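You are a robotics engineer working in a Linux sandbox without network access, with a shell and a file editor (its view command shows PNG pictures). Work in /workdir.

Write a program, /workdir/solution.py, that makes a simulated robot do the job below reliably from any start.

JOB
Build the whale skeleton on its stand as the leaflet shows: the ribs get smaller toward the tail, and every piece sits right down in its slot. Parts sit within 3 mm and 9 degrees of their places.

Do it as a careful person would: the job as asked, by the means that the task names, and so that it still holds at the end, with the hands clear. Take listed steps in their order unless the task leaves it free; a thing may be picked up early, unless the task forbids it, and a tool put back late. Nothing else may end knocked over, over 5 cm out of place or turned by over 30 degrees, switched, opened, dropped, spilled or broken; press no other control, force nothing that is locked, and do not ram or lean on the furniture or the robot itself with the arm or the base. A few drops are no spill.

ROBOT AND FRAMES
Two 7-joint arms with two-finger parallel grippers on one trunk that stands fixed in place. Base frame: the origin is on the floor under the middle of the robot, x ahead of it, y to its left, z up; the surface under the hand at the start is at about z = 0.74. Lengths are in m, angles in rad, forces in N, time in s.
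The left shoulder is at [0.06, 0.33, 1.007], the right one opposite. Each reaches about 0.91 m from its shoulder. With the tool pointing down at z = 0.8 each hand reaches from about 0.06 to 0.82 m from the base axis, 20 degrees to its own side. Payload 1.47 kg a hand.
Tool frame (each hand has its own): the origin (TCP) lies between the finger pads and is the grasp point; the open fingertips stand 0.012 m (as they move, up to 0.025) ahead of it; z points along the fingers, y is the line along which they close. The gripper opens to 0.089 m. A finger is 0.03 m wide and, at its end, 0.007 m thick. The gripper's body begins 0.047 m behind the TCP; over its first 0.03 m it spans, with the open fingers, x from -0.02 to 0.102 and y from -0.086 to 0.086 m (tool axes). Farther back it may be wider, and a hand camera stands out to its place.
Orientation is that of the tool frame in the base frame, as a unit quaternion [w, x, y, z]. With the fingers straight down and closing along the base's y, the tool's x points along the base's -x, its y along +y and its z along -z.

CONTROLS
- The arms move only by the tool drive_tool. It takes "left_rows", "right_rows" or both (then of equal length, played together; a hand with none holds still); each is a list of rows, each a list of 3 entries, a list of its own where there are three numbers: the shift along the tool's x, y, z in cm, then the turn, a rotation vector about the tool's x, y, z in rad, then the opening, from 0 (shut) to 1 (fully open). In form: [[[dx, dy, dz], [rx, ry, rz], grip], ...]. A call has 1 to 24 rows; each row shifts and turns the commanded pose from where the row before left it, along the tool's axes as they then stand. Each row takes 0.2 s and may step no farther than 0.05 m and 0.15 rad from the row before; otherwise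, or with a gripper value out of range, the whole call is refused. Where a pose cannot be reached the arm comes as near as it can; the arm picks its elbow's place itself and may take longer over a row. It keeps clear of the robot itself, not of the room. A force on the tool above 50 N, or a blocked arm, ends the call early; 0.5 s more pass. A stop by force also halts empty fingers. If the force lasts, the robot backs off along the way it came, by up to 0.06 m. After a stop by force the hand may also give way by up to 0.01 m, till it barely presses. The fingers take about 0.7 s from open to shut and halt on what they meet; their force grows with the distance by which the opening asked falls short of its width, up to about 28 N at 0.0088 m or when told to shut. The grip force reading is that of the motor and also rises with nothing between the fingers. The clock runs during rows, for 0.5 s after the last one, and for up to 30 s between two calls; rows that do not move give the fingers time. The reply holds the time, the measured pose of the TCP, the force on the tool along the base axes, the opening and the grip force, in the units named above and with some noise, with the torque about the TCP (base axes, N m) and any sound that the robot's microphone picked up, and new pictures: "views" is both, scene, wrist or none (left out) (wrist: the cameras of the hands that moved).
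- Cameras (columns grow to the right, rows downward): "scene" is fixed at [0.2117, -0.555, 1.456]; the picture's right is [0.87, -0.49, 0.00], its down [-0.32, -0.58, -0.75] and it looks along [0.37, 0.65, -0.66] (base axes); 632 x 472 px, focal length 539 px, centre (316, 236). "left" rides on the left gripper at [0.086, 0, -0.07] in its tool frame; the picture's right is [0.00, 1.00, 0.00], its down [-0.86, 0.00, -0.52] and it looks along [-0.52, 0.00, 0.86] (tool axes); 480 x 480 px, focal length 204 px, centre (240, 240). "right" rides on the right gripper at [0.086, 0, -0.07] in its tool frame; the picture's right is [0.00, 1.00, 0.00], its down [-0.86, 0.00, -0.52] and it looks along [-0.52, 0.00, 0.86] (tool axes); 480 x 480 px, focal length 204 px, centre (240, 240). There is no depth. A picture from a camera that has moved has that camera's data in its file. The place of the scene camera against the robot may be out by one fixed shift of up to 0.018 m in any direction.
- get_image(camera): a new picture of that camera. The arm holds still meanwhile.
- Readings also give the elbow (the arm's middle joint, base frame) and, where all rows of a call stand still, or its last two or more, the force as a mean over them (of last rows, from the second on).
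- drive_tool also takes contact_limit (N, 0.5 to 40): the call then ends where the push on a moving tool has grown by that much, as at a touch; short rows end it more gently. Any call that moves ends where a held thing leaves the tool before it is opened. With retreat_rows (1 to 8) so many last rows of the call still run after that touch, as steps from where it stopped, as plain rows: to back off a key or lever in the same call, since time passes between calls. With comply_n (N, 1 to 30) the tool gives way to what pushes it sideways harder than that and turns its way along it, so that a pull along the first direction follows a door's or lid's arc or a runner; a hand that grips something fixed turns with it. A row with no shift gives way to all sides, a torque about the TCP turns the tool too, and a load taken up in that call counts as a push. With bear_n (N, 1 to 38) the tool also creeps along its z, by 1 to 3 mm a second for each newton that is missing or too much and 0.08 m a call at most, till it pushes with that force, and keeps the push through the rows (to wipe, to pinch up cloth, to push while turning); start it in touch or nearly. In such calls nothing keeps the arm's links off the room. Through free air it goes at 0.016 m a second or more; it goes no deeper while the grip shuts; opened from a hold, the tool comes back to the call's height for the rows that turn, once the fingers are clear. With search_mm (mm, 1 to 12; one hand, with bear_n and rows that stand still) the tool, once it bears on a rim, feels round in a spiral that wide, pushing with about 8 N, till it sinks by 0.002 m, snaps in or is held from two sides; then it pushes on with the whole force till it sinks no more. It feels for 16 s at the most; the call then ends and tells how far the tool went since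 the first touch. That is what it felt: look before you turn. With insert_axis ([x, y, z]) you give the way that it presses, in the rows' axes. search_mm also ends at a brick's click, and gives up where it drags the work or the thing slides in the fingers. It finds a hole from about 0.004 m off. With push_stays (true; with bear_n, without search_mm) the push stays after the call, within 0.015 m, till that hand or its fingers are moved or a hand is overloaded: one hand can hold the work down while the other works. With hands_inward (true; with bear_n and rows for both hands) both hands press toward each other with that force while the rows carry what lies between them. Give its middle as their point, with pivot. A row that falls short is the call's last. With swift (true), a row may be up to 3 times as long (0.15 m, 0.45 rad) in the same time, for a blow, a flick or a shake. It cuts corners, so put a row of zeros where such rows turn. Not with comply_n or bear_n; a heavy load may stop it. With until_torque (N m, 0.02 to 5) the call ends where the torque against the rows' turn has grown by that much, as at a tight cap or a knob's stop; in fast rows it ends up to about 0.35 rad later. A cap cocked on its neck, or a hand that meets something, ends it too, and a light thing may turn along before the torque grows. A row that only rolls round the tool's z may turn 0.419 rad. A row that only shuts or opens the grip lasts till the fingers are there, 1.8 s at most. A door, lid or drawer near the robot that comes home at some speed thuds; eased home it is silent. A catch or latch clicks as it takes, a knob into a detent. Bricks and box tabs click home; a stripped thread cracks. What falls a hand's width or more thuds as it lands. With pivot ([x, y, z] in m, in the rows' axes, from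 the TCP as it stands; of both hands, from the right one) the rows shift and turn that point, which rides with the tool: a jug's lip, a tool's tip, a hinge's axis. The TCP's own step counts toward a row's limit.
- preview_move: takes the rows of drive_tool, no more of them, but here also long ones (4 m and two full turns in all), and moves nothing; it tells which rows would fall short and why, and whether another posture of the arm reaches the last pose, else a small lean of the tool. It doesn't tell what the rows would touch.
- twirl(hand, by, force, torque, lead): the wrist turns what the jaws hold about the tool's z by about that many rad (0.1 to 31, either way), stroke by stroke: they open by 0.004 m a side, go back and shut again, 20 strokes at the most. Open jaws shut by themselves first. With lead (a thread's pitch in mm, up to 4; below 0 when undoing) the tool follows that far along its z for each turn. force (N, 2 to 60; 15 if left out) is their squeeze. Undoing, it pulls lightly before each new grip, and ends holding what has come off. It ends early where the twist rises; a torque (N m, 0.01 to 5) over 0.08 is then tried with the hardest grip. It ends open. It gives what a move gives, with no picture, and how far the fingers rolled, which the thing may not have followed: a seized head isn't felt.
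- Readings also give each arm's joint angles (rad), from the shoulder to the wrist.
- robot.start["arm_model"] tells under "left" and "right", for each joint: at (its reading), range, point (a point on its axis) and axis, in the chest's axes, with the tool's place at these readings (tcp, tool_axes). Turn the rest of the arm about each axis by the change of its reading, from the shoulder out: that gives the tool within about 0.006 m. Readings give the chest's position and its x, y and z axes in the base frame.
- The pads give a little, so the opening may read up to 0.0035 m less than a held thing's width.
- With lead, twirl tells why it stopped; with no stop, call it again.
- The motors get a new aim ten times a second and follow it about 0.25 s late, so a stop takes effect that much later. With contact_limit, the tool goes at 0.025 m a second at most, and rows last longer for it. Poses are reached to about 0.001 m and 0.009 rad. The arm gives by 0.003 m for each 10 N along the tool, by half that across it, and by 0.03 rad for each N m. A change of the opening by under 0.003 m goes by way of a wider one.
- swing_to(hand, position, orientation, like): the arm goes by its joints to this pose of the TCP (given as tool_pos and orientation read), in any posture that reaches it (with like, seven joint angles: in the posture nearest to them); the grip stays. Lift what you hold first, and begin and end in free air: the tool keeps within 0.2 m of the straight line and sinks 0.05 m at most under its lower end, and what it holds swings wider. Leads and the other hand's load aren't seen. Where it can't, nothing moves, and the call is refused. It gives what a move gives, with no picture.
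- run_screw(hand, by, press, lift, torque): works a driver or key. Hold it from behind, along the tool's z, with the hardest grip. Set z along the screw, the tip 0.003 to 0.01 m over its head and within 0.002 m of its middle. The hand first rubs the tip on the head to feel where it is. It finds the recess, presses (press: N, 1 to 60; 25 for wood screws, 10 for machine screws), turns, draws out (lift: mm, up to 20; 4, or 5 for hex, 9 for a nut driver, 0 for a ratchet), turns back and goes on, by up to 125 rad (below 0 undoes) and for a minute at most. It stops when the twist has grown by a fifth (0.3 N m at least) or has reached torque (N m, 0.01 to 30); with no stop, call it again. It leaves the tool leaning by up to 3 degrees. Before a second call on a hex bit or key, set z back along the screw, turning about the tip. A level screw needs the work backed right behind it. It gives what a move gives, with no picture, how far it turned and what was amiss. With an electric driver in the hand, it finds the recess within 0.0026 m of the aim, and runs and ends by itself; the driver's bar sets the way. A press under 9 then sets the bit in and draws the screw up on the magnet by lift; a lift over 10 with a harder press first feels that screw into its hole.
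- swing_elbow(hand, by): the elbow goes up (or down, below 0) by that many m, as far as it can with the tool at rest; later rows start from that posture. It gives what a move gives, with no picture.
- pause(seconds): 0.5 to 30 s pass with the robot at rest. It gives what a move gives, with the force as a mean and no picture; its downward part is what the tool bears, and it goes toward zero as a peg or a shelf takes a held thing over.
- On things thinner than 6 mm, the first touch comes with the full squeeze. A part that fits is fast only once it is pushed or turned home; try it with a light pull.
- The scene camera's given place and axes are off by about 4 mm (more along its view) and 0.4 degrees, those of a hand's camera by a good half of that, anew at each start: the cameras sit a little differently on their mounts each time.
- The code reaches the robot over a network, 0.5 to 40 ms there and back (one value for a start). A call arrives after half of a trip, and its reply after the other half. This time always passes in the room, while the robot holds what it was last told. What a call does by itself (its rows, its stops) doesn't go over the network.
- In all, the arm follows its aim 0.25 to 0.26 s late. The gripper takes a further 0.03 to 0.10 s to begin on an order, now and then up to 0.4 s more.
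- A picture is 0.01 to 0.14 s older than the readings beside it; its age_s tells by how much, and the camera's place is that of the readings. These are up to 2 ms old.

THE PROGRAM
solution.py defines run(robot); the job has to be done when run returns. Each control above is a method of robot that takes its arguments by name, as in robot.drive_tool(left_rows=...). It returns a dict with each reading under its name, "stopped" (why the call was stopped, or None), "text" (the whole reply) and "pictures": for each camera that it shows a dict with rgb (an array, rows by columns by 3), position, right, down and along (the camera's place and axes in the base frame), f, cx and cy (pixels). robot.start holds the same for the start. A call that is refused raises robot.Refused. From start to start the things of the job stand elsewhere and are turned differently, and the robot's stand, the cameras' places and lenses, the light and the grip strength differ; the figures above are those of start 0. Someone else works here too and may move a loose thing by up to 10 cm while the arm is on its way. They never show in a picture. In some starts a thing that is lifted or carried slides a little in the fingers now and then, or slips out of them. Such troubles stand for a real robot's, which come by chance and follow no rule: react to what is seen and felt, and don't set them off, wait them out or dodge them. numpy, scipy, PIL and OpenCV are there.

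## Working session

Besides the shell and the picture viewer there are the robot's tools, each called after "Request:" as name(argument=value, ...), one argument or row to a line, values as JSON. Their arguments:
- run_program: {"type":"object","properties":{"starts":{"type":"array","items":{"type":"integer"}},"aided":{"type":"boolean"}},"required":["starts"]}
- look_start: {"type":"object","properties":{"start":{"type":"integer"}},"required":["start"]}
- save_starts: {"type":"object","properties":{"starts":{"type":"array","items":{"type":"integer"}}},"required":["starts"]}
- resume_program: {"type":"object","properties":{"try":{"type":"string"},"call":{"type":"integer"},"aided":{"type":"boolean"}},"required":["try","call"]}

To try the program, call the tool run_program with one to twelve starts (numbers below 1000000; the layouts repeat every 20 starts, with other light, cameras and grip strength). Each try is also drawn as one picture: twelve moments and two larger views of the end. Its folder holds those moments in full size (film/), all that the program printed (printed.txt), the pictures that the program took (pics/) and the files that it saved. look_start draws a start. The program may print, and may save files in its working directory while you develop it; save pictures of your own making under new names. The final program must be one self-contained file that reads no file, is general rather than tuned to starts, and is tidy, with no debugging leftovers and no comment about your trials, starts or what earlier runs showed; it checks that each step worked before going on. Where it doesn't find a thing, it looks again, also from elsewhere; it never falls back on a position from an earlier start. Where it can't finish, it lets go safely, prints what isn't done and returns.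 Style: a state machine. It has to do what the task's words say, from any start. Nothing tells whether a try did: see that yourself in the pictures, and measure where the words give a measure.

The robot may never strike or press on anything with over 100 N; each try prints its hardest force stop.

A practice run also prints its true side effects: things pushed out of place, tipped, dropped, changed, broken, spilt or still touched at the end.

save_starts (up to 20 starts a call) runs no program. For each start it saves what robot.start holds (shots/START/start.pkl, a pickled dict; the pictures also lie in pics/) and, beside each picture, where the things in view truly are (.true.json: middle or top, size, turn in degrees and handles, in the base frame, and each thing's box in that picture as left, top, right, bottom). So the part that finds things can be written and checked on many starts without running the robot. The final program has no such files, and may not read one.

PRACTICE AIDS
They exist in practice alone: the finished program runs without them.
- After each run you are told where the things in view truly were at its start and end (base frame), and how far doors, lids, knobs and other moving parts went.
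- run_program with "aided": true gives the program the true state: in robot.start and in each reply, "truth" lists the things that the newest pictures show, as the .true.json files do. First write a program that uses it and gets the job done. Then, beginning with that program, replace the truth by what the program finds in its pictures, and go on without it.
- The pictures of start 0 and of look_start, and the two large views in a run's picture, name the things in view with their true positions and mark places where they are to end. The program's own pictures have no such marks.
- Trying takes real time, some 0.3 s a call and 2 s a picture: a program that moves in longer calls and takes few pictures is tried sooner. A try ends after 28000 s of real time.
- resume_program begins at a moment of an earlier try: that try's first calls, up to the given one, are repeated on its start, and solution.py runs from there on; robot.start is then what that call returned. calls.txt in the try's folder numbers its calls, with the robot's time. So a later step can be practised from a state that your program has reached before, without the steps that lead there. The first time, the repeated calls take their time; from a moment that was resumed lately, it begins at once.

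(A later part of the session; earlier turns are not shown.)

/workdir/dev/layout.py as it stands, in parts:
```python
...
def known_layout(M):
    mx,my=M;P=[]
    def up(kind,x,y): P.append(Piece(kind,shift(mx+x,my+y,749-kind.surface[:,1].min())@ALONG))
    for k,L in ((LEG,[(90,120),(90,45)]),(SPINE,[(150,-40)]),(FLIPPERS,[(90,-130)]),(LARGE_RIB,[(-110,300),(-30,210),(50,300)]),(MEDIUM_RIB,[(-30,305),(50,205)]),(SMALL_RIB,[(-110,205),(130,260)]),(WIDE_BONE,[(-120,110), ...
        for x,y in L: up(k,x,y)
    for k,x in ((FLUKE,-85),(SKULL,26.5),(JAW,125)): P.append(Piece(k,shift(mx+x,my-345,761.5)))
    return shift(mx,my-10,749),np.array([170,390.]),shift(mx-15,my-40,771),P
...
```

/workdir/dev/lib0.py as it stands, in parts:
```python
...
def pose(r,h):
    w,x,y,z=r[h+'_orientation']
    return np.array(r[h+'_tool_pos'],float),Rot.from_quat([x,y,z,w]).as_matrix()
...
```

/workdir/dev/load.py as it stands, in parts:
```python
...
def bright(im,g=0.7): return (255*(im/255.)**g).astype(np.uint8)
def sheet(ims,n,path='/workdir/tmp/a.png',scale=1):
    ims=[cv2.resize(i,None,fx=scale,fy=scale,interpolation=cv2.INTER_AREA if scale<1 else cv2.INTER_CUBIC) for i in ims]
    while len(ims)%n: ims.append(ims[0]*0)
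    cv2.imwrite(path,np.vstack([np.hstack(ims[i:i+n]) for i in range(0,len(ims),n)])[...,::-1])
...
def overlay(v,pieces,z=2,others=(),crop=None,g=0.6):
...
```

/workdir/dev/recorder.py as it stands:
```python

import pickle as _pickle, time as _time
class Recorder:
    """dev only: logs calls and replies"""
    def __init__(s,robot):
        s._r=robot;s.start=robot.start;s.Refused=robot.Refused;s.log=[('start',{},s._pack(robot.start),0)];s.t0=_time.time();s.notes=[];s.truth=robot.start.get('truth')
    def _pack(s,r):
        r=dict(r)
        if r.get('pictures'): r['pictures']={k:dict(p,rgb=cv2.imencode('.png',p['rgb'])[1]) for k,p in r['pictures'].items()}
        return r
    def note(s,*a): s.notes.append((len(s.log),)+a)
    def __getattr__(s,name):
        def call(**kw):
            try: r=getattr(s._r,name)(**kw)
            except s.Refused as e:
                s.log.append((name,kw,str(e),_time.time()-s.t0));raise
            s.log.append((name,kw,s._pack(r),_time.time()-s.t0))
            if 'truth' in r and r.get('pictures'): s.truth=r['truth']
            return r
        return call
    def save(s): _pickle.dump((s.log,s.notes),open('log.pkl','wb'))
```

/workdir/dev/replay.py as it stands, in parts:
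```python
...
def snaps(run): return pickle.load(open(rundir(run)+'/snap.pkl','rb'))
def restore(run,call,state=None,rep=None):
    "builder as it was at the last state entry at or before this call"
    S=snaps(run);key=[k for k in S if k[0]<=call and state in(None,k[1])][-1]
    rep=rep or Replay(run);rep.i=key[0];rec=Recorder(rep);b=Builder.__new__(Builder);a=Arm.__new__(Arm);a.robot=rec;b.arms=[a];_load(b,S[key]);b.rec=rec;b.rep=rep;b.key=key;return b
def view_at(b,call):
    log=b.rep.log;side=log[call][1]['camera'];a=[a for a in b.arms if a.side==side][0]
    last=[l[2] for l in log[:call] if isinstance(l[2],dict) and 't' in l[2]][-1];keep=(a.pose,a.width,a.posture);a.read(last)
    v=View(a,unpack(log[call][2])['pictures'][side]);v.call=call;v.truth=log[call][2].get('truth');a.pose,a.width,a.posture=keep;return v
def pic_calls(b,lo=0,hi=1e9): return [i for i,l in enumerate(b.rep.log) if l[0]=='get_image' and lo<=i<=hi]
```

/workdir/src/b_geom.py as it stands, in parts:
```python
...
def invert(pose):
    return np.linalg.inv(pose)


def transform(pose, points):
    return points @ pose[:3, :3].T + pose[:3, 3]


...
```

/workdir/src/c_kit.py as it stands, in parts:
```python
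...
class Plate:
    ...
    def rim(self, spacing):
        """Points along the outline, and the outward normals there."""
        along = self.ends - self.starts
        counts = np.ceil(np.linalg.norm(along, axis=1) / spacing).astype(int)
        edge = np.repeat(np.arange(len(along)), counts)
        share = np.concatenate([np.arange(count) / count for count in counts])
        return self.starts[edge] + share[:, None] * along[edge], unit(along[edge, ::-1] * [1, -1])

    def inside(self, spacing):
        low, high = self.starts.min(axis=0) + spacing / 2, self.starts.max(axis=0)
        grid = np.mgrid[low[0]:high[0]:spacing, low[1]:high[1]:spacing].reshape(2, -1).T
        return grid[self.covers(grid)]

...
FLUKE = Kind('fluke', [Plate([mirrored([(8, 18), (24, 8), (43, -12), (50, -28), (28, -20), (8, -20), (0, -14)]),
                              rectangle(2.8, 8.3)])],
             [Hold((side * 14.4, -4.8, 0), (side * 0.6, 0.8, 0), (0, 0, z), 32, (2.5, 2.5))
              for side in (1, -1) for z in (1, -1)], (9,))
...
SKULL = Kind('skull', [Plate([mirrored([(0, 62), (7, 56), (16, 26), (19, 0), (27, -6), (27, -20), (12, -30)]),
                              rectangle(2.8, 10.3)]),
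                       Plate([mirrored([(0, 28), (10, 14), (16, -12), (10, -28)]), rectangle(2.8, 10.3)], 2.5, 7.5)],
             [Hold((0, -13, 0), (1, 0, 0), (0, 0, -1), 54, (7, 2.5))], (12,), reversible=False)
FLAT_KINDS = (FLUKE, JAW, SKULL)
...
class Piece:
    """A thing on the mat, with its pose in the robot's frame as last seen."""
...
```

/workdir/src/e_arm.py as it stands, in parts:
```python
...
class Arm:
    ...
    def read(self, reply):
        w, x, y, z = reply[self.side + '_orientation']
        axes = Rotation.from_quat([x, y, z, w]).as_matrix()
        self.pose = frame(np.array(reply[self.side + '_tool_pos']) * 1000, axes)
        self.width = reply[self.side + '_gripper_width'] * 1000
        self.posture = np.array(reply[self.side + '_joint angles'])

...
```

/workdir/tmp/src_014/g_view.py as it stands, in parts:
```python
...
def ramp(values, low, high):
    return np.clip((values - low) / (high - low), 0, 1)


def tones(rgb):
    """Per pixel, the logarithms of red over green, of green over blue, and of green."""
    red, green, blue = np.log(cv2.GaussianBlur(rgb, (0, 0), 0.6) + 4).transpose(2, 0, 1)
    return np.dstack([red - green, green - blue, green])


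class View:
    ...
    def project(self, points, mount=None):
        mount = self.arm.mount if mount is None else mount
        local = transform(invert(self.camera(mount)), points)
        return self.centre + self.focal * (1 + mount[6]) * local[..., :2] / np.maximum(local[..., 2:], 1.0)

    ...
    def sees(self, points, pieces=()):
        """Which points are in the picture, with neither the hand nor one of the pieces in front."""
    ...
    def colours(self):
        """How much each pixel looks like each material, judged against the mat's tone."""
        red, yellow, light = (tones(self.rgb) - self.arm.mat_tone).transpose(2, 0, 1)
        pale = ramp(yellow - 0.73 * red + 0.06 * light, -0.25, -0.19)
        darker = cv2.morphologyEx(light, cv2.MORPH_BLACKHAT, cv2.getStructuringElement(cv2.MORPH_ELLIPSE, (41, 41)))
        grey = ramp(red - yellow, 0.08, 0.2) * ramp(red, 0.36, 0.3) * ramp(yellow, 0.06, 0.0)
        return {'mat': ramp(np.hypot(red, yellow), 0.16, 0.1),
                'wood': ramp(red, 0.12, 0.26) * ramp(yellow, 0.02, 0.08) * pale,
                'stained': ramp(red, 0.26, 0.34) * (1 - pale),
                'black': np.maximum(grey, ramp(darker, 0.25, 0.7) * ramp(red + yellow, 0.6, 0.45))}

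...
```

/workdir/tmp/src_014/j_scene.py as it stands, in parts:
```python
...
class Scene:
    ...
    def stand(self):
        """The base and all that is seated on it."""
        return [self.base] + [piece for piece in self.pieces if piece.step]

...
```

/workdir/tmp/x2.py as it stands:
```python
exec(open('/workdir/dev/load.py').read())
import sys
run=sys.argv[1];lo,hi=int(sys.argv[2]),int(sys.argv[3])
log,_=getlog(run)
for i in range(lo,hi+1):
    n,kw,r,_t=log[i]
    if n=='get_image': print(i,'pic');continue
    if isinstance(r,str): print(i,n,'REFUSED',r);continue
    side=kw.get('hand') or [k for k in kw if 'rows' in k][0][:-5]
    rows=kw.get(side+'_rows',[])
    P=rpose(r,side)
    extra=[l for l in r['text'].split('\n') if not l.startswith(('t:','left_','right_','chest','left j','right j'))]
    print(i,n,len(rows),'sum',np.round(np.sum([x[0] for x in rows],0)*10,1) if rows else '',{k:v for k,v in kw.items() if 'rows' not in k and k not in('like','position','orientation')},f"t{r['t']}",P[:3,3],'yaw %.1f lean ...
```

```bash
cd /workdir && grep -v "find_piece" runs/018_start10/trace.txt | cut -c1-210 | head -230
```

```text
[0 506s] choose 
[0 506s] approach wide tail bone in notch 9
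      left cost 0.28 lean 0 0 yaw -0 90 w 12 open 26 tool [ 0.   35.55  8.  ] at [379.63 209.99 768.54]
    pic 4 l [371.5 208.5 848.5] err [-0.7  -1.21  0.09] w26.0
      fit approach     wide tail  v1 s 0.73 n67   [-0.06  0.14  0.02] [ 0.08 -0.05  0.32]
[4 514s] grip 
[7 519s] lift 
    pic 9 l [372.4 210.7 818. ] err [ 0.4   0.75 -0.2 ] w12.1 | held true-model [0.05 0.09 0.38] tilt 1
      fit see_held     wide tail  v1 s 0.77 n98   [-0.15 -0.11 -0.04] [ 0.06 -0.06 -0.  ]
[9 521s] carry 
[11 528s] align 
    pic 12 l [483.8  -2.8 941.2] err [-0.18 -1.58 -0.87] w12.1 | held true-model [0.38 0.23 0.1 ] tilt 0
      fit see_held     wide tail  v1 s 0.51 n97   [-0.06 -0.03  0.08] [-0.   -0.02 -0.  ]
      fit follow_stand base       v1 s 0.66 n1479 [ 0.47 -0.59 -0.04] [-0.   -0.   -0.04]
      fit align        flipper pi v1 s 0.61 n1212 [-0.07 -0.01 -0.04] [-0.    0.   -0.03]
[12 528s] insert 
    [16] ledge 24 ok held-seat [ 0.35 -0.12 26.17] -> [-0.05  0.08 15.77] goal-seat [-0.07 -0.01]
    [18] ledge 14 ok held-seat [-0.15  0.08 15.97] -> [-0.15 -0.22 11.87] goal-seat [-0.07 -0.01]
    [20] ledge 10 ok held-seat [-0.05 -0.22 12.07] -> [0.55 0.48 2.17] goal-seat [-0.07 -0.01]
[22 542s] verify 
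    pic 23 l [484.1  -1.1 958.6] err [-0.29  0.45 -0.46] w18.2
      fit follow_stand base       v1 s 0.70 n1470 [-0.11  0.13 -0.03] [0.   0.   0.05]
      fit fit_seated   wide tail  v1 s 0.59 n67   [ 0.28 -0.17 -0.52] [-0.61 -0.02 -0.11]
[23 542s] choose 
[23 542s] approach wide tail bone in notch 10
      right cost 0.18 lean 0 0 yaw -180 90 w 12 open 26 tool [ 0.   35.55  8.  ] at [379.65  59.94 768.47]
    pic 29 r [387.   59.5 847.9] err [-0.98 -0.49 -0.35] w25.7
      fit approach     wide tail  v1 s 0.70 n71   [-0.01  0.1  -0.  ] [ 0.01 -0.14 -0.13]
[29 556s] grip 
[32 561s] lift 
    pic 34 r [386.9  60.1 816.6] err [-0.6   0.06 -0.9 ] w12.1 | held true-model [ 0.98 -0.15  0.17] tilt 0
      fit see_held     wide tail  v1 s 0.75 n112  [-0.05  0.05 -0.34] [-0.04  0.28  0.01]
[34 563s] carry 
[36 570s] align 
    pic 37 r [483.8 -19.4 938.5] err [-0.38  0.33 -0.66] w12.1 | held true-model [ 0.25 -0.32 -0.07] tilt 0
      fit see_held     wide tail  v1 s 0.58 n112  [-0.04 -0.03 -0.14] [ 0.   -0.02  0.  ]
      fit follow_stand base       v1 s 0.76 n1370 [ 0.03  0.32 -0.02] [-0.   -0.    0.04]
      fit align        wide tail  v1 s 0.71 n1106 [-0.01  0.01 -0.02] [-0.  0.  0.]
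[37 570s] insert 
    pic 40 r [484.9 -20.6 922.6] err [ 0.45 -1.2  -0.53] w12.1 | held true-model [ 0.13 -0.06 -0.31] tilt 0
      fit dip          wide tail  v1 s 0.73 n1171 [ 0.17 -0.02 -0.03] [-0.17  0.14  0.01]
    [40] ledge 24 ok held-seat [-0.1  -0.19 26.51] -> [ 0.61 -1.19 19.61] goal-seat [-0.01  0.01]
    pic 43 r [484.1 -19.2 911.9] err [-0.36  0.   -1.4 ] w12.1 | held true-model [-0.06 -0.47 -0.61] tilt 0
      fit dip          wide tail  v1 s 0.73 n1232 [-0.12  0.12 -0.03] [-0.15  0.13 -0.11]
    [43] ledge 14 ok held-seat [-0.6   0.21 16.11] -> [-0.2   0.21  8.91] goal-seat [-0.01  0.01]
    pic 46 r [483.3 -20.3 908.5] err [-1.06 -1.25 -0.91] w12.1 | held true-model [-0.26 -0.37 -0.21] tilt 0
      fit dip          wide tail  v1 s 0.76 n1227 [-0.84 -0.77 -0.08] [-0.17 -0.05 -0.43]
    [46] ledge 10 ok held-seat [ 0.01 -0.69 12.31] -> [-1.   -0.89  5.51] goal-seat [-0.01  0.01]
[49 584s] verify 
    pic 50 r [484.8 -19.1 955.7] err [-0.01 -0.32 -0.23] w17.9
      fit follow_stand base       v1 s 0.74 n1451 [ 0.15  0.06 -0.02] [-0.   -0.   -0.05]
      fit fit_seated   wide tail  v1 s 0.57 n68   [-0.06 -0.17 -0.17] [-0.77  0.32  0.18]
[50 584s] choose 
[50 584s] approach wide tail bone in notch 11
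      right cost 0.18 lean 0 0 yaw 180 90 w 12 open 26 tool [ 0.   35.55  8.  ] at [379.67 -15.09 768.43]
    pic 54 r [387.8 -15.3 849.1] err [-0.32 -0.3   0.9 ] w26.2
      fit approach     wide tail  v1 s 0.77 n72   [0.29 0.31 0.03] [ 0.01 -0.02 -0.04]
[54 592s] grip 
[57 597s] lift 
    pic 59 r [388.8 -15.1 817.7] err [ 0.5  -0.33 -0.1 ] w12.1 | held true-model [-0.47  0.08  0.38] tilt 0
      fit see_held     wide tail  v1 s 0.75 n104  [-0.06  0.11 -0.75] [-0.03  0.31  0.01]
[59 599s] carry 
[61 605s] align 
    pic 62 r [483.5 -38.4 935.7] err [-0.76 -0.69 -0.78] w12.1 | held true-model [ 0.38  0.28 -0.36] tilt 0
      fit see_held     wide tail  v1 s 0.67 n104  [-0.05 -0.02 -0.1 ] [ 0.   -0.04 -0.  ]
      fit follow_stand base       v1 s 0.76 n1294 [-0.02  0.21 -0.  ] [-0.   -0.    0.08]
      fit align        wide tail  v1 s 0.73 n950  [ 0.    0.01 -0.01] [-0.    0.   -0.01]
[62 605s] insert 
    pic 67 r [484.4 -37.5 920.9] err [ 0.34 -0.17 -0.08] w12.1 | held true-model [-0.56  0.4  -0.66] tilt 0
      fit dip          wide tail  v1 s 0.76 n1017 [ 0.28 -0.1   0.18] [-0.12  0.14 -0.04]
    [67] ledge 24 ok held-seat [-0.2  -0.6  25.66] -> [ 0.2   0.1  20.56] goal-seat [0.   0.01]
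    pic 70 r [484.4 -38.3 909.3] err [ 0.33 -0.55 -1.37] w12.1 | held true-model [ 0.44  0.2  -0.06] tilt 0
      fit dip          wide tail  v1 s 0.74 n1132 [-0.16 -0.21  0.23] [-0.18 -0.04 -0.05]
    [70] ledge 14 ok held-seat [ 0.1   0.4  15.86] -> [ 0.2  -0.7   8.96] goal-seat [0.   0.01]
    pic 73 r [484.8 -37.1 905.6] err [ 0.93  0.06 -1.44] w12.1 | held true-model [ 0.04  0.   -0.36] tilt 0
      fit dip          wide tail  v1 s 0.70 n1204 [0.23 0.36 0.26] [-0.2  -0.02 -0.06]
    [73] ledge 10 ok held-seat [ 0.5  -0.6  11.76] -> [0.6  0.5  5.26] goal-seat [0.   0.01]
[76 622s] verify 
    pic 77 r [484.5 -38.3 952.7] err [ 0.77 -0.68 -0.85] w18.0
      fit follow_stand base       v1 s 0.79 n1304 [ 0.55 -0.12  0.01] [0.   0.   0.05]
      fit fit_seated   wide tail  v1 s 0.73 n70   [ 0.09 -0.25  0.42] [-0.39  0.4  -0.2 ]
[77 622s] choose 
[77 622s] approach narrow tail bone in notch 12
      left cost 0.35 lean 15 15 yaw -0 90 w 12 open 26 tool [ 0.   32.43 12.82] at [379.57 135.05 766.74]
    pic 83 l [282.9 135.1 869.3] err [-1.31  0.28  0.28] w26.1
    pic 85 l [353.7 134.7 844.8] err [-0.51 -0.12  1.15] w26.1
      fit approach     narrow tai v2 s 0.73 n64   [0.05 0.07 0.01] [-0.08  0.01  0.06]
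[85 636s] grip 
[88 641s] lift 
    pic 90 l [365.7 134.6 815. ] err [-1.3  -0.46 -0.5 ] w12.1 | held true-model [0.73 0.19 0.73] tilt 0
      fit see_held     narrow tai v1 s 0.59 n49   [-0.02 -0.01  0.56] [ 0.02  0.08 -0.01]
[90 643s] carry 
[92 650s] align 
    pic 93 l [485.3 -59.8 933.2] err [0.39 0.67 1.05] w12.1 | held true-model [-0.35 -0.14  0.95] tilt 0
      fit see_held     narrow tai v1 s 0.36 n55   [ 0.01 -0.   -0.26] [0.   0.04 0.  ]
      fit follow_stand base       v1 s 0.72 n1376 [-0.59 -0.35 -0.  ] [ 0.   -0.   -0.01]
      fit align        wide tail  v1 s 0.67 n1171 [-0.05 -0.01 -0.  ] [ 0.    0.   -0.02]
[93 650s] insert 
    pic 96 l [484.1 -61.  915. ] err [ 0.07 -0.33 -0.64] w12.1 | held true-model [-0.21  0.04  0.86] tilt 0
      fit dip          wide tail  v1 s 0.69 n1212 [ 0.17 -0.22 -0.19] [0.17 0.02 0.03]
    [96] ledge 24 ok held-seat [ 0.09 -0.77 26.38] -> [-0.11 -0.07 19.18] goal-seat [-0.05 -0.01]
    pic 100 l [483.9 -60.6 906.2] err [-0.06  0.23  0.53] w12.1 | held true-model [-0.01  0.64  0.66] tilt 0
      fit dip          wide tail  v1 s 0.69 n1233 [-0.08 -0.2  -0.02] [ 0.21 -0.07 -0.09]
    [100] ledge 14 ok held-seat [-0.11 -0.27 16.78] -> [-0.31  0.33 10.38] goal-seat [-0.05 -0.01]
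    pic 103 l [484.2 -61.5 902.1] err [-0.11 -0.38  0.41] w12.1 | held true-model [-0.31  0.54  0.76] tilt 0
      fit dip          wide tail  v1 s 0.69 n1244 [ 0.02 -0.41 -0.09] [ 0.22  0.06 -0.02]
    [103] ledge 10 ok held-seat [-0.31  0.34 12.54] -> [-0.01 -0.57  6.28] goal-seat [-0.05 -0.01]
[106 666s] verify 
    pic 107 l [484.7 -60.5 949.2] err [0.48 0.25 1.08] w18.2
      fit follow_stand base       v1 s 0.69 n1469 [ 0.09  0.1  -0.01] [ 0.    0.   -0.04]
      fit fit_seated   narrow tai v1 s 0.44 n38   [-0.07  0.04  0.04] [-0.06 -0.02 -0.  ]
[107 666s] choose 
[107 666s] approach narrow tail bone in notch 13
      left cost 0.18 lean 1 0 yaw -0 90 w 12 open 26 tool [-0.   35.55 -8.  ] at [379.65 -85.06 766.79]
    pic 111 l [371.7 -84.7 847.8] err [-0.84  0.18 -0.68] w25.9
      fit approach     narrow tai v1 s 0.66 n38   [-0.21  0.1   0.02] [ 0.01 -0.03  0.07]
[111 673s] grip 
[114 679s] lift 
    pic 116 l [373.  -85.5 818.8] err [ 0.4  -0.62 -0.3 ] w12.1 | held true-model [ 1.17 -0.31  0.44] tilt 1
      fit see_held     narrow tai v1 s 0.66 n58   [0.11 0.04 0.12] [-0.05  0.38  0.02]
[116 680s] carry 
[117 686s] align 
    pic 118 l [484.  -73.2 931.1] err [-0.36 -0.19 -0.43] w12.1 | held true-model [-0.03  0.1   0.19] tilt 1
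      fit see_held     narrow tai v1 s 0.41 n56   [-0.    0.   -0.38] [-0.01  0.02 -0.  ]
      fit follow_stand base       v1 s 0.70 n1220 [ 0.18 -0.23  0.03] [0.   0.   0.14]
      fit align        narrow tai v1 s 0.60 n907  [ 0.01 -0.    0.03] [0.   0.   0.01]
[118 686s] insert 
    pic 121 l [484.4 -73.  915.2] err [ 0.02  0.12 -0.45] w12.1 | held true-model [-0.53  0.89 -0.28] tilt 1
      fit dip          narrow tai v1 s 0.63 n888  [-0.15 -0.16  0.04] [ 0.26  0.07 -0.03]
    [121] ledge 24 ok held-seat [ 0.46 -0.02 25.9 ] -> [-0.04  0.18 20.  ] goal-seat [ 0.01 -0.  ]
    pic 124 l [484.  -73.5 904.8] err [-0.38 -0.3  -0.46] w12.1 | held true-model [-0.13  0.39  0.12] tilt 1
      fit dip          narrow tai v1 s 0.60 n978  [-0.01 -0.13  0.07] [ 0.32  0.04 -0.07]
    [124] ledge 14 ok held-seat [ 0.16 -0.02 16.7 ] -> [-0.44 -0.32  9.6 ] goal-seat [ 0.01 -0.  ]
    pic 127 l [483.7 -73.5 900.8] err [-0.58 -0.41 -0.91] w12.1 | held true-model [0.17 0.39 0.12] tilt 1
      fit dip          narrow tai v1 s 0.66 n934  [-0.31 -0.26 -0.05] [ 0.27  0.03 -0.19]
    [127] ledge 10 ok held-seat [ 0.56 -0.02 11.8 ] -> [-0.74 -0.32  5.6 ] goal-seat [ 0.01 -0.  ]
[130 701s] verify 
    pic 131 l [484.  -72.9 947.7] err [-0.74  0.08 -0.48] w17.8
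      fit follow_stand base       v1 s 0.75 n1158 [-0.16  0.1   0.02] [ 0.    0.   -0.03]
      fit fit_seated   narrow tai v1 s 0.56 n39   [-0.11 -0.15 -0.67] [-0.61  0.25 -0.02]
[131 701s] choose 
[131 701s] seek 
    pic 135 l [549.8  94.3 934.3] err [-1.33  0.19  0.57] w17.8
    pic 139 l [524.9 119.2 932.1] err [-0.6   0.4  -1.63] w17.8
    pic 141 l [427.5  26.1 932.1] err [-0.06  0.22 -1.63] w17.8
    pic 145 l [487.7  41.1 958.4] err [0.09 0.47 0.03] w17.8
    pic 149 l [522.5  13.6 934.4] err [-0.74 -0.2   0.67] w17.8
    pic 153 l [559.   45.7 933.5] err [-1.37 -0.2  -0.23] w17.8
   !! SETBACK no missing piece is here -> choose tcp [559.   45.7 933.5] q [31. 22. -2. 94.  1. 64. 14.]
[153 729s] choose 
[153 729s] seek 
    pic 155 l [546.1 330.7 934.3] err [-0.2  -0.1   0.57] w17.8
    pic 159 l [494.8 339.  933.1] err [-1.06  0.02 -0.63] w17.8
    pic 163 l [463.  300.4 933.1] err [-0.55  1.02 -0.63] w17.8
    pic 167 l [466.8 269.9 933.1] err [-1.23  0.49 -0.63] w17.8
    pic 169 l [531.7 242.8 933.3] err [-0.44 -0.62 -0.43] w17.8
    pic 173 l [564.3 282.6 932.1] err [-0.15 -0.42 -1.63] w17.8
   !! SETBACK no missing piece is here -> choose tcp [564.3 282.6 932.1] q [  9.   9.  -4. 112.   1.  59. -25.]
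[173 766s] choose 
[173 766s] seek 
    pic 179 r [ 545.1 -127.9  933.4] err [ 1.25  0.12 -0.33] w18.0
    pic 183 r [ 495.7 -122.6  935.6] err [ 0.7  -0.84  1.87] w18.0
    pic 185 r [ 462.4 -183.2  933.8] err [ 0.18 -0.01  0.07] w18.0
    pic 189 r [ 483.  -207.3  933.7] err [-1.15 -0.92 -0.03] w18.0
    pic 193 r [ 533.7 -211.5  933.3] err [ 0.7   1.14 -0.43] w18.0
    pic 197 r [ 563.2 -174.   933.3] err [ 0.35 -0.53 -0.43] w18.0
    pic 201 r [ 530.7 -244.9  852.7] err [ 0.48 -0.45  0.49] w18.0
    pic 205 r [ 529.  -255.4  851.8] err [-0.66  1.51 -0.41] w18.0
    pic 209 r [ 523.1 -232.5  852. ] err [ 0.31 -0.22 -0.21] w18.0
    pic 213 r [ 520.7 -243.6  851.8] err [ 0.28 -1.52 -0.41] w18.0
      fit seek         skull      v8 s 0.90 n1304 [ 0.23  0.21 -0.58] [0.09 0.71 0.15]
[213 837s] choose 
[213 837s] seek 
    pic 219 l [547.8 100.3 933.8] err [0.12 0.52 0.07] w17.8
    pic 223 l [520.  112.7 932.9] err [-0.38 -0.29 -0.83] w17.8
    pic 225 l [432.5  41.7 933.7] err [-0.46  0.9  -0.03] w17.8
    pic 229 l [476.7  52.1 958. ] err [-0.69 -0.67 -0.37] w17.8
    pic 231 l [530.   14.2 933.6] err [ 0.12  0.26 -0.13] w17.8
    pic 235 l [563.7  51.3 932.3] err [ 0.14 -0.42 -1.43] w17.8
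    pic 239 l [337.9  43.8 855. ] err [ 0.06  0.02 -0.56] w17.8
    pic 243 l [357.9  55.6 856.8] err [-0.93  1.53  1.24] w17.8
    pic 247 l [359.8  44.5 855.8] err [-0.89 -1.23  0.24] w17.8
    pic 251 l [348.8  55.4 854.9] err [ 0.51 -0.78 -0.66] w17.8
      fit seek         fluke      v8 s 0.37 n917  [ 0.09 -0.51 -0.4 ] [ 0.17  0.03 -0.13]
   !! SETBACK no missing piece is here -> choose tcp [348.8  55.4 854.9] q [ 41.  -4.   3. 141.   0.  42.  13.]
[251 900s] choose 
[251 900s] seek 
    pic 255 l [544.4 330.9 932.1] err [-0.1   0.94 -1.63] w17.8
    pic 259 l [495.6 336.5 933.5] err [-0.09 -0.5  -0.23] w17.8
    pic 261 l [453.3 253.4 934.6] err [-0.36 -1.84  0.87] w17.8
    pic 265 l [484.9 252.  933.6] err [ 1.4  -0.44 -0.13] w17.8
    pic 269 l [532.6 244.8 933.6] err [ 0.29 -0.6  -0.13] w17.8
    pic 273 l [564.1 285.4 933.8] err [1.28 1.24 0.07] w17.8
   !! SETBACK no missing piece is here -> choose tcp [564.1 285.4 933.8] q [ 11.   9.  -7. 112.   1.  59.   4.]
[273 930s] choose 
[273 930s] seek 
    pic 279 r [ 558.9 -144.6  933.4] err [-0.83  0.5  -0.33] w18.0
    pic 281 r [ 494.9 -119.1  933.3] err [-0.56  0.38 -0.43] w18.0
    pic 285 r [ 463.4 -158.6  933.1] err [-0.    0.79 -0.63] w18.0
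    pic 289 r [ 467.2 -190.1  934.4] err [-1.07 -0.8   0.67] w18.0
    pic 291 r [ 532.9 -214.   934.3] err [0.36 0.92 0.57] w18.0
    pic 295 r [ 565.2 -175.3  933.8] err [ 0.6  -0.29  0.07] w18.0
    pic 299 r [ 401.8 -250.8  852.3] err [-0.13  0.69  0.05] w18.0
    pic 303 r [ 414.6 -263.6  850.5] err [-0.58  0.42 -1.75] w18.0
    pic 307 r [ 406.1 -240.9  852. ] err [-0.87  1.27 -0.25] w18.0
    pic 311 r [ 414.3 -238.   851. ] err [-0.16  0.23 -1.25] w18.0
      fit seek         fluke      v8 s 0.98 n1228 [ 0.03  0.1  -0.54] [-0.21 -0.36  0.06]
[311 995s] choose 
[311 995s] approach fluke
      right cost 0.33 lean 0 0 yaw 143 143 w 32 open 46 tool [ 24.   -12.    20.55] at [ 414.85 -251.03  761.71]
    pic 315 r [ 440.  -258.2  831. ] err [ 0.84 -0.58 -1.11] w46.0
      fit approach     fluke      v1 s 0.99 n208  [-0.19  0.5   0.16] [-0.18 -0.07  0.21]
[315 1005s] grip 
[318 1010s] lift 
    pic 320 r [ 438.7 -256.4  802.9] err [0.05 0.19 0.1 ] w31.8
      fit see_held     fluke      v1 s 0.94 n281  [ 0.6   0.07 -0.19] [ 0.14 -0.18  0.14]
[320 1012s] carry 
[321 1016s] align 
    pic 322 r [ 509.1 -116.7  896.1] err [ 0.25 -0.32 -0.73] w31.8
      fit see_held     fluke      v1 s 0.91 n280  [-0.05  0.02  0.17] [ 0.03  0.07 -0.02]
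      fit follow_stand base       v1 s 0.79 n1083 [-0.23  0.39 -0.02] [-0.   -0.   -0.21]
      fit align        narrow tai v1 s 0.77 n792  [-0.    0.03 -0.02] [-0.   -0.    0.03]
[322 1016s] insert 
    pic 325 r [ 508.7 -115.7  880.1] err [ 0.19  0.32 -0.87] w31.8 | spine [0.485, 0.065, 0.865] tilt 3
      fit dip          narrow tai v1 s 0.78 n799  [ 0.04 -0.19  0.11] [ 3.56 -0.43  0.  ]
    [325] ledge 9 MISS held-seat [ 0.01  0.42 11.12] -> [0.22 0.42 4.14] goal-seat [-0.    0.03]
   !! SETBACK the piece does not go in -> align tcp [ 508.5 -116.6  896.9] q [  20.   10.    6.  117.   -1.   53. -117.]
[326 1026s] give_up 
[326 1026s] put_back 
    pic 328 r [ 438.1 -256.2  803.3] err [-0.94  0.86 -1.47] w31.8
```

```bash
cd /workdir && for n in 3 7 9 10; do echo == $n; grep "find_piece" runs/015_start$n/trace.txt | egrep "jaw|skull|fluke" | head -8 | cut -c1-170; done; cat > tmp/v1.py <<'E'
exec(open('/workdir/dev/replay.py').read())
for run in ('015_start3','015_start7','015_start9','015_start10'):
    S=snaps(run);k=[k for k in S][0];b=restore(run,k[0],k[1]);print(run,[p.kind.name for p in b.scene.pieces if p.kind in FLAT_KINDS],len(b.scene.pieces),b.scene.mat.pose[:3,3],b.scene.mat.half_size,[a.mat_tone for a in b.arms])
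ims=[]
for c in pic_calls(b,20,32)+pic_calls(b,0,8):
    v=view_at(b,c);ims+=[bright(v.rgb,0.8),np.dstack([v.colours['wood']*255]*3).astype(np.uint8)]
sheet(ims[:12],4,scale=0.75)
E
python3 tmp/v1.py
```

```text
== 3
      fit find_piece   skull      v8 s 0.91 n720  [-1.53  1.04  5.  ] [-0.68 -1.84 -2.34] at [ 626.08 -194.21  762.11]
      fit find_piece   skull      v8 s 0.86 n1026 [0.47 1.14 4.66] [-0.76  0.08  1.58] at [ 626.57 -194.61  761.36]
      fit find_piece   skull      v7 s 0.85 n927  [ 0.09 -1.3  -4.11] [-0.51 -0.11  2.46] at [ 626.39 -194.23  761.65]
      fit find_piece   skull      v7 s 0.87 n644  [ 0.52 -0.97 -2.85] [ 0.74  2.37 -0.26] at [ 627.14 -194.69  762.19]
      fit find_piece   fluke      v8 s 0.99 n832  [-0.58  0.22 -0.12] [-2.67 -0.12  0.65] at [ 514.6  -194.64  761.15]
      fit find_piece   fluke      v8 s 0.98 n808  [-3.34 -0.88 -4.39] [-2.83  0.09  3.01] at [ 514.82 -194.71  761.03]
      fit find_piece   fluke      v8 s 0.99 n829  [0.48 2.   5.1 ] [-2.62 -0.13 -0.66] at [ 514.68 -194.76  761.05]
      fit find_piece   fluke      v8 s 0.99 n794  [ 0.48 -1.74 -4.58] [-2.93 -0.21 -3.74] at [ 514.28 -194.51  761.22]
== 7
      fit find_piece   skull      v8 s 0.89 n793  [ 0.52  0.07 -1.4 ] [-0.77 -0.45 -1.5 ] at [ 427.   -394.76  761.74]
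      fit find_piece   skull      v8 s 0.90 n1132 [-0.45  0.11 -0.97] [-0.6  -0.07  0.34] at [ 427.04 -394.84  761.59]
      fit find_piece   skull      v8 s 0.89 n788  [0.04 3.23 2.57] [-0.66 -0.01 -3.06] at [ 427.16 -394.69  761.66]
      fit find_piece   skull      v8 s 0.90 n1132 [-0.49  3.07  3.8 ] [-0.59 -0.05  1.74] at [ 427.04 -394.85  761.57]
      fit find_piece   fluke      v6 s 1.05 n515  [ 0.14 -0.05 -1.24] [-1.64  0.4  -0.26] at [ 315.04 -394.7   761.55]
      fit find_piece   fluke      v6 s 1.05 n516  [-0.33  3.54  3.65] [-1.7   0.37  0.48] at [ 315.04 -394.74  761.47]
      fit find_piece   fluke      v6 s 1.05 n515  [-3.5  -1.41 -4.69] [-1.66  0.51  2.73] at [ 315.06 -394.68  761.58]
      fit find_piece   fluke      v6 s 1.05 n515  [-3.94  2.64  0.18] [-1.63  0.52  4.38] at [ 315.15 -394.76  761.5 ]
== 9
      fit find_piece   skull      v7 s 0.92 n931  [-0.12  0.39  2.24] [-0.8   0.11  0.83] at [ 527.46 -344.82  761.47]
      fit find_piece   skull      v7 s 0.91 n652  [-0.13  1.03  1.86] [-0.98  0.6  -0.95] at [ 527.74 -344.61  761.73]
      fit find_piece   skull      v7 s 0.91 n651  [-0.05 -1.   -3.4 ] [-1.05  0.67 -1.88] at [ 527.76 -344.57  761.79]
      fit find_piece   skull      v7 s 0.91 n935  [ 1.03 -1.21 -4.17] [-0.78  0.16  2.79] at [ 527.45 -344.79  761.5 ]
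      fit find_piece   fluke      v7 s 1.03 n568  [-0.02  0.26 -1.88] [-1.1   0.17 -0.48] at [ 415.48 -344.96  761.26]
      fit find_piece   fluke      v7 s 1.02 n568  [0.6  2.8  3.08] [-1.08  0.2  -0.38] at [ 415.53 -345.01  761.21]
      fit find_piece   fluke      v7 s 1.02 n573  [-3.01  1.3   1.08] [-1.21  0.23  4.84] at [ 415.4  -344.94  761.25]
      fit find_piece   fluke      v7 s 1.03 n569  [ 4.89  1.12 -0.13] [-1.15  0.14 -7.44] at [ 415.37 -344.94  761.25]
== 10
      fit find_piece   skull      v8 s 0.40 n813  [ 1.91 -0.59 -0.13] [-2.01 -0.73 -0.94] at [ 614.29 -247.52  762.26]
      fit find_piece   skull      v8 s 0.45 n1091 [-2.   -0.68 -4.51] [ 1.34  5.88 -2.51] at [ 613.35 -249.68  758.29]
      fit find_piece   skull      v8 s 0.45 n1113 [ 3.04  1.71 -3.  ] [1.07 3.54 0.78] at [ 613.43 -245.18  758.78]
      fit find_piece   skull      v8 s 0.44 n800  [5.17 1.45 0.37] [-2.76  0.79 -2.57] at [ 618.96 -249.6   759.56]
      fit find_piece   fluke      v7 s 0.27 n668  [-0.38 -1.7  -0.02] [-2.21  8.88 -4.02] at [ 525.25 -252.59  765.79]
      fit find_piece   fluke      v7 s 0.28 n652  [-2.33  1.43  2.45] [-3.24 -3.32 -4.04] at [ 525.73 -254.35  763.7 ]
      fit find_piece   fluke      v7 s 0.28 n610  [ 1.85  1.29 -2.46] [-0.73 12.27 -0.28] at [ 529.84 -250.99  765.95]
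      fit find_piece   fluke      v7 s 0.25 n623  [-0.56 -1.17  1.33] [  3.73 -10.27  -6.43] at [ 535.55 -253.74  761.42]
015_start3 ['skull', 'fluke', 'jaw'] 19 [614.   110.   748.65] [162. 382.] [array([-0.29,  0.08,  4.57], dtype=float32), array([-0.29,  0.1 ,  4.53], dtype=float32)]
015_start7 ['skull', 'fluke', 'jaw'] 19 [414.   -90.   749.14] [162. 382.] [array([-0.26,  0.11,  4.45], dtype=float32), array([-0.22,  0.14,  4.38], dtype=float32)]
015_start9 ['skull', 'fluke', 'jaw'] 19 [514.   -38.   748.92] [162. 382.] [array([-0.22,  0.14,  4.32], dtype=float32), array([-0.26,  0.12,  4.44], dtype=float32)]
015_start10 ['jaw'] 17 [514.    62.   748.73] [162. 382.] [array([-0.25,  0.16,  4.65], dtype=float32), array([-0.26,  0.16,  4.72], dtype=float32)]
```

View /workdir/tmp/a.png

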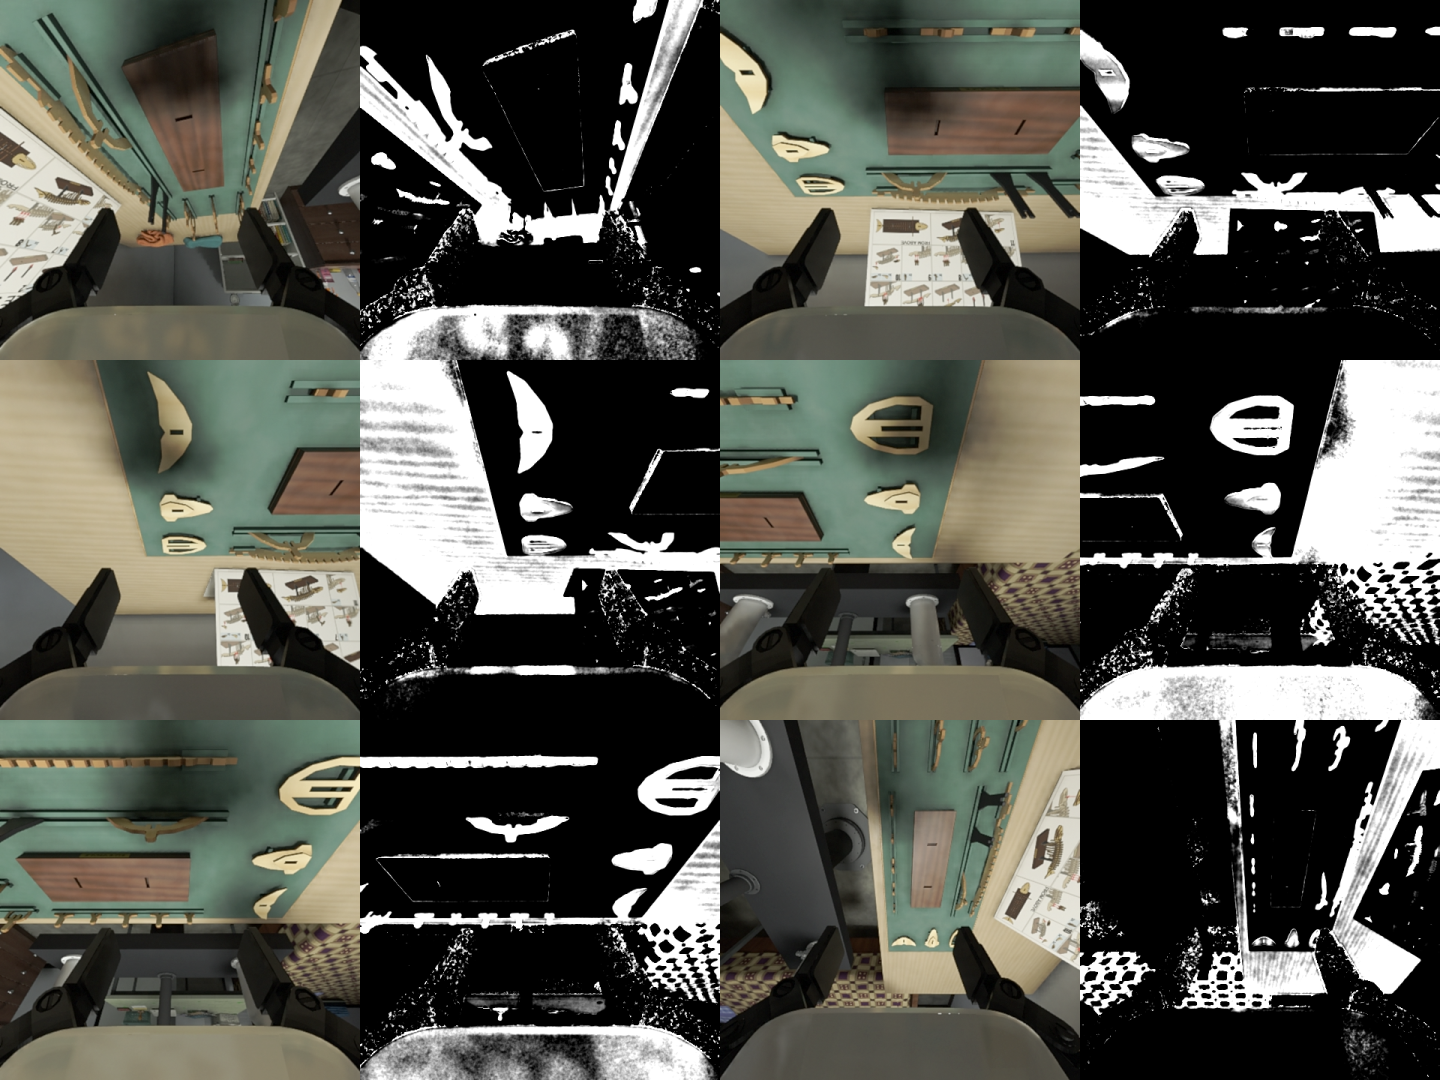

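```bash
cd /workdir && cat > tmp/v1.py <<'E'
exec(open('/workdir/dev/replay.py').read())
for run in ('015_start3','015_start7','015_start9','015_start10','014_start0','014_start1','014_start2','014_start5','014_start6','014_start8'):
    try:
        S=snaps(run);k=[k for k in S][0]
        class Ledge: pass
        b=restore(run,k[0],k[1])
    except Exception as e: print(run,e);continue
    n=int(run.split('start')[1]);Ms={0:(500,150),1:(450,0),2:(500,0),3:(600,150),5:(550,50),6:(400,100),7:(400,-50),8:(500,50),9:(500,0),10:(500,100)}
    ps=known_layout(np.array(Ms[n],float))[3]
    for side in ('left','right'):
        T=[];W=[];R=[]
        for c in pic_calls(b,0,k[0]):
            if b.rep.log[c][1]['camera']!=side: continue
            v=view_at(b,c);t=tones(v.rgb)-v.arm.mat_tone
            for p in ps:
                if p.kind in (FLUKE,SKULL):
                    q=p.kind.plates[0].inside(3.0);q=q[cKDTree(p.kind.plates[0].rim(1)[0]).query(q)[0]>4];X=transform(p.pose,np.c_[q,np.full(len(q),2.5)]);X=X[v.sees(X)];u=v.project(X).astype(int)
                    T.append(t[u[:,1],u[:,0]]);W.append(v.colours['wood'][u[:,1],u[:,0]]);R.append(v.rgb[u[:,1],u[:,0]])
        T,W,R=map(np.concatenate,(T,W,R))
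        print(run,side,len(T),'red',np.percentile(T[:,0],[5,50]),'yel',np.percentile(T[:,1],[5,50]),'light',np.percentile(T[:,2],[5,50,95]),'rgb',np.median(R,0),'wood',W.mean().round(2))
E
python3 tmp/v1.py
```

```text
015_start3 left 1330 red [0.33 0.35] yel [0.1  0.13] light [0.52 0.73 0.8 ] rgb [213. 199. 160.] wood 1.0
015_start3 right 2132 red [0.35 0.37] yel [0.1  0.14] light [0.19 0.71 0.9 ] rgb [202. 186. 147.] wood 1.0
015_start7 left 1224 red [0.3  0.32] yel [0.09 0.13] light [0.71 0.93 1.04] rgb [228.  215.  167.5] wood 1.0
015_start7 right 1622 red [0.31 0.33] yel [0.1  0.16] light [0.06 0.82 0.97] rgb [198. 178. 131.] wood 1.0
015_start9 left 1088 red [0.29 0.31] yel [0.08 0.12] light [0.74 0.94 1.02] rgb [209. 189. 144.] wood 1.0
015_start9 right 1932 red [0.32 0.35] yel [0.09 0.13] light [-0.13  0.76  0.91] rgb [195. 179. 139.] wood 1.0
015_start10 left 1259 red [0.28 0.32] yel [0.04 0.08] light [0.5  0.73 0.86] rgb [230. 214. 168.] wood 0.8
015_start10 right 2129 red [0.31 0.34] yel [0.05 0.1 ] light [0.06 0.63 0.73] rgb [222. 207. 158.] wood 0.89
014_start0 left 1218 red [0.31 0.33] yel [0.04 0.08] light [0.57 0.72 0.8 ] rgb [239. 235. 191.] wood 0.81
014_start0 right 2129 red [0.33 0.36] yel [0.06 0.11] light [0.05 0.59 0.72] rgb [214. 203. 154.] wood 0.94
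014_start1 left 1188 red [0.31 0.33] yel [0.1  0.14] light [0.66 0.93 1.03] rgb [220. 199. 160.] wood 1.0
014_start1 right 1862 red [0.33 0.35] yel [0.12 0.16] light [-0.15  0.78  0.91] rgb [191. 181. 148.] wood 1.0
014_start2 left 1100 red [0.28 0.31] yel [0.04 0.07] light [0.42 0.65 0.77] rgb [219. 203. 165.] wood 0.77
014_start2 right 1909 red [0.26 0.32] yel [0.05 0.1 ] light [-0.3   0.63  0.73] rgb [248. 224. 178.] wood 0.91
014_start5 left 1123 red [0.33 0.34] yel [0.11 0.14] light [0.42 0.81 0.88] rgb [221. 219. 186.] wood 1.0
014_start5 right 2145 red [0.35 0.37] yel [0.12 0.15] light [0.02 0.66 0.78] rgb [199. 197. 162.] wood 1.0
014_start6 left 1191 red [0.29 0.31] yel [0.03 0.07] light [0.84 1.06 1.16] rgb [229. 216. 160.] wood 0.71
014_start6 right 2208 red [0.28 0.32] yel [0.06 0.13] light [0.19 0.76 0.97] rgb [214. 186. 131.] wood 0.95
014_start8 left 1162 red [0.3  0.32] yel [0.09 0.13] light [0.57 0.79 0.89] rgb [238. 231. 185.] wood 1.0
014_start8 right 2122 red [0.33 0.35] yel [0.1  0.14] light [0.05 0.72 0.82] rgb [194.5 182.  138. ] wood 1.0
```

```bash
cd /workdir && python3 - <<'E'
def sub(f,a,b):
    s=open(f).read();assert s.count(a)==1,(f,a,s.count(a));open(f,'w').write(s.replace(a,b))
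sub('src/g_view.py',"ramp(yellow, 0.02, 0.08) * pale","ramp(yellow + 0.1 * np.maximum(light, 0), 0.02, 0.08) * pale")
E
head -3 runs/018_start10/calls.txt; tail -2 runs/018_start10/calls.txt; cat > tmp/v1.py <<'E'
exec(open('/workdir/dev/replay.py').read())
ims=[]
b=restore('018_start10',322,'insert')
for c in (322,325):
    v=view_at(b,c);h=Piece(FLUKE,v.tool@invert(b.grasp.tool))
    ims.append(overlay(v,b.scene.stand()+[h],3)[350:1100,350:1100])
sheet(ims,2)
E
python3 tmp/v1.py;python3 tmp/x2.py 018_start10 322 326
```

```text
1 2.9 s swing_to
2 9.1 s swing_to
3 9.2 s get_image
631 1041.7 s swing_to
632 1042.6 s drive_tool
322 pic
323 drive_tool 4 sum [0.7 0.2 9. ] {'contact_limit': 4.0} t1018.2 [ 508.5 -115.5  887.2] yaw 143.4 lean 0.2 F [-0.2, 0.5, -0.9] w 0.0318 q [  20.    10.5    5.8  117.9   -1.    51.7 -117.2] 
324 drive_tool 23 sum [-0.2  0.   6.9] {'contact_limit': 4.0} t1023.4 [ 508.7 -115.7  880.1] yaw 143.1 lean 0.4 F [-0.3, 1.1, 0.4] w 0.0318 q [  19.7   11.1    5.9  118.3   -0.9   50.7 -117.1] 
325 pic
326 drive_tool 7 sum [  0.1   0.  -16.9] {} t1025.8 [ 508.5 -116.6  896.9] yaw 143.1 lean 0.5 F [0.7, 0.7, -0.6] w 0.0318 q [  19.6    9.6    6.   117.3   -0.7   53.2 -117.2] 
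```

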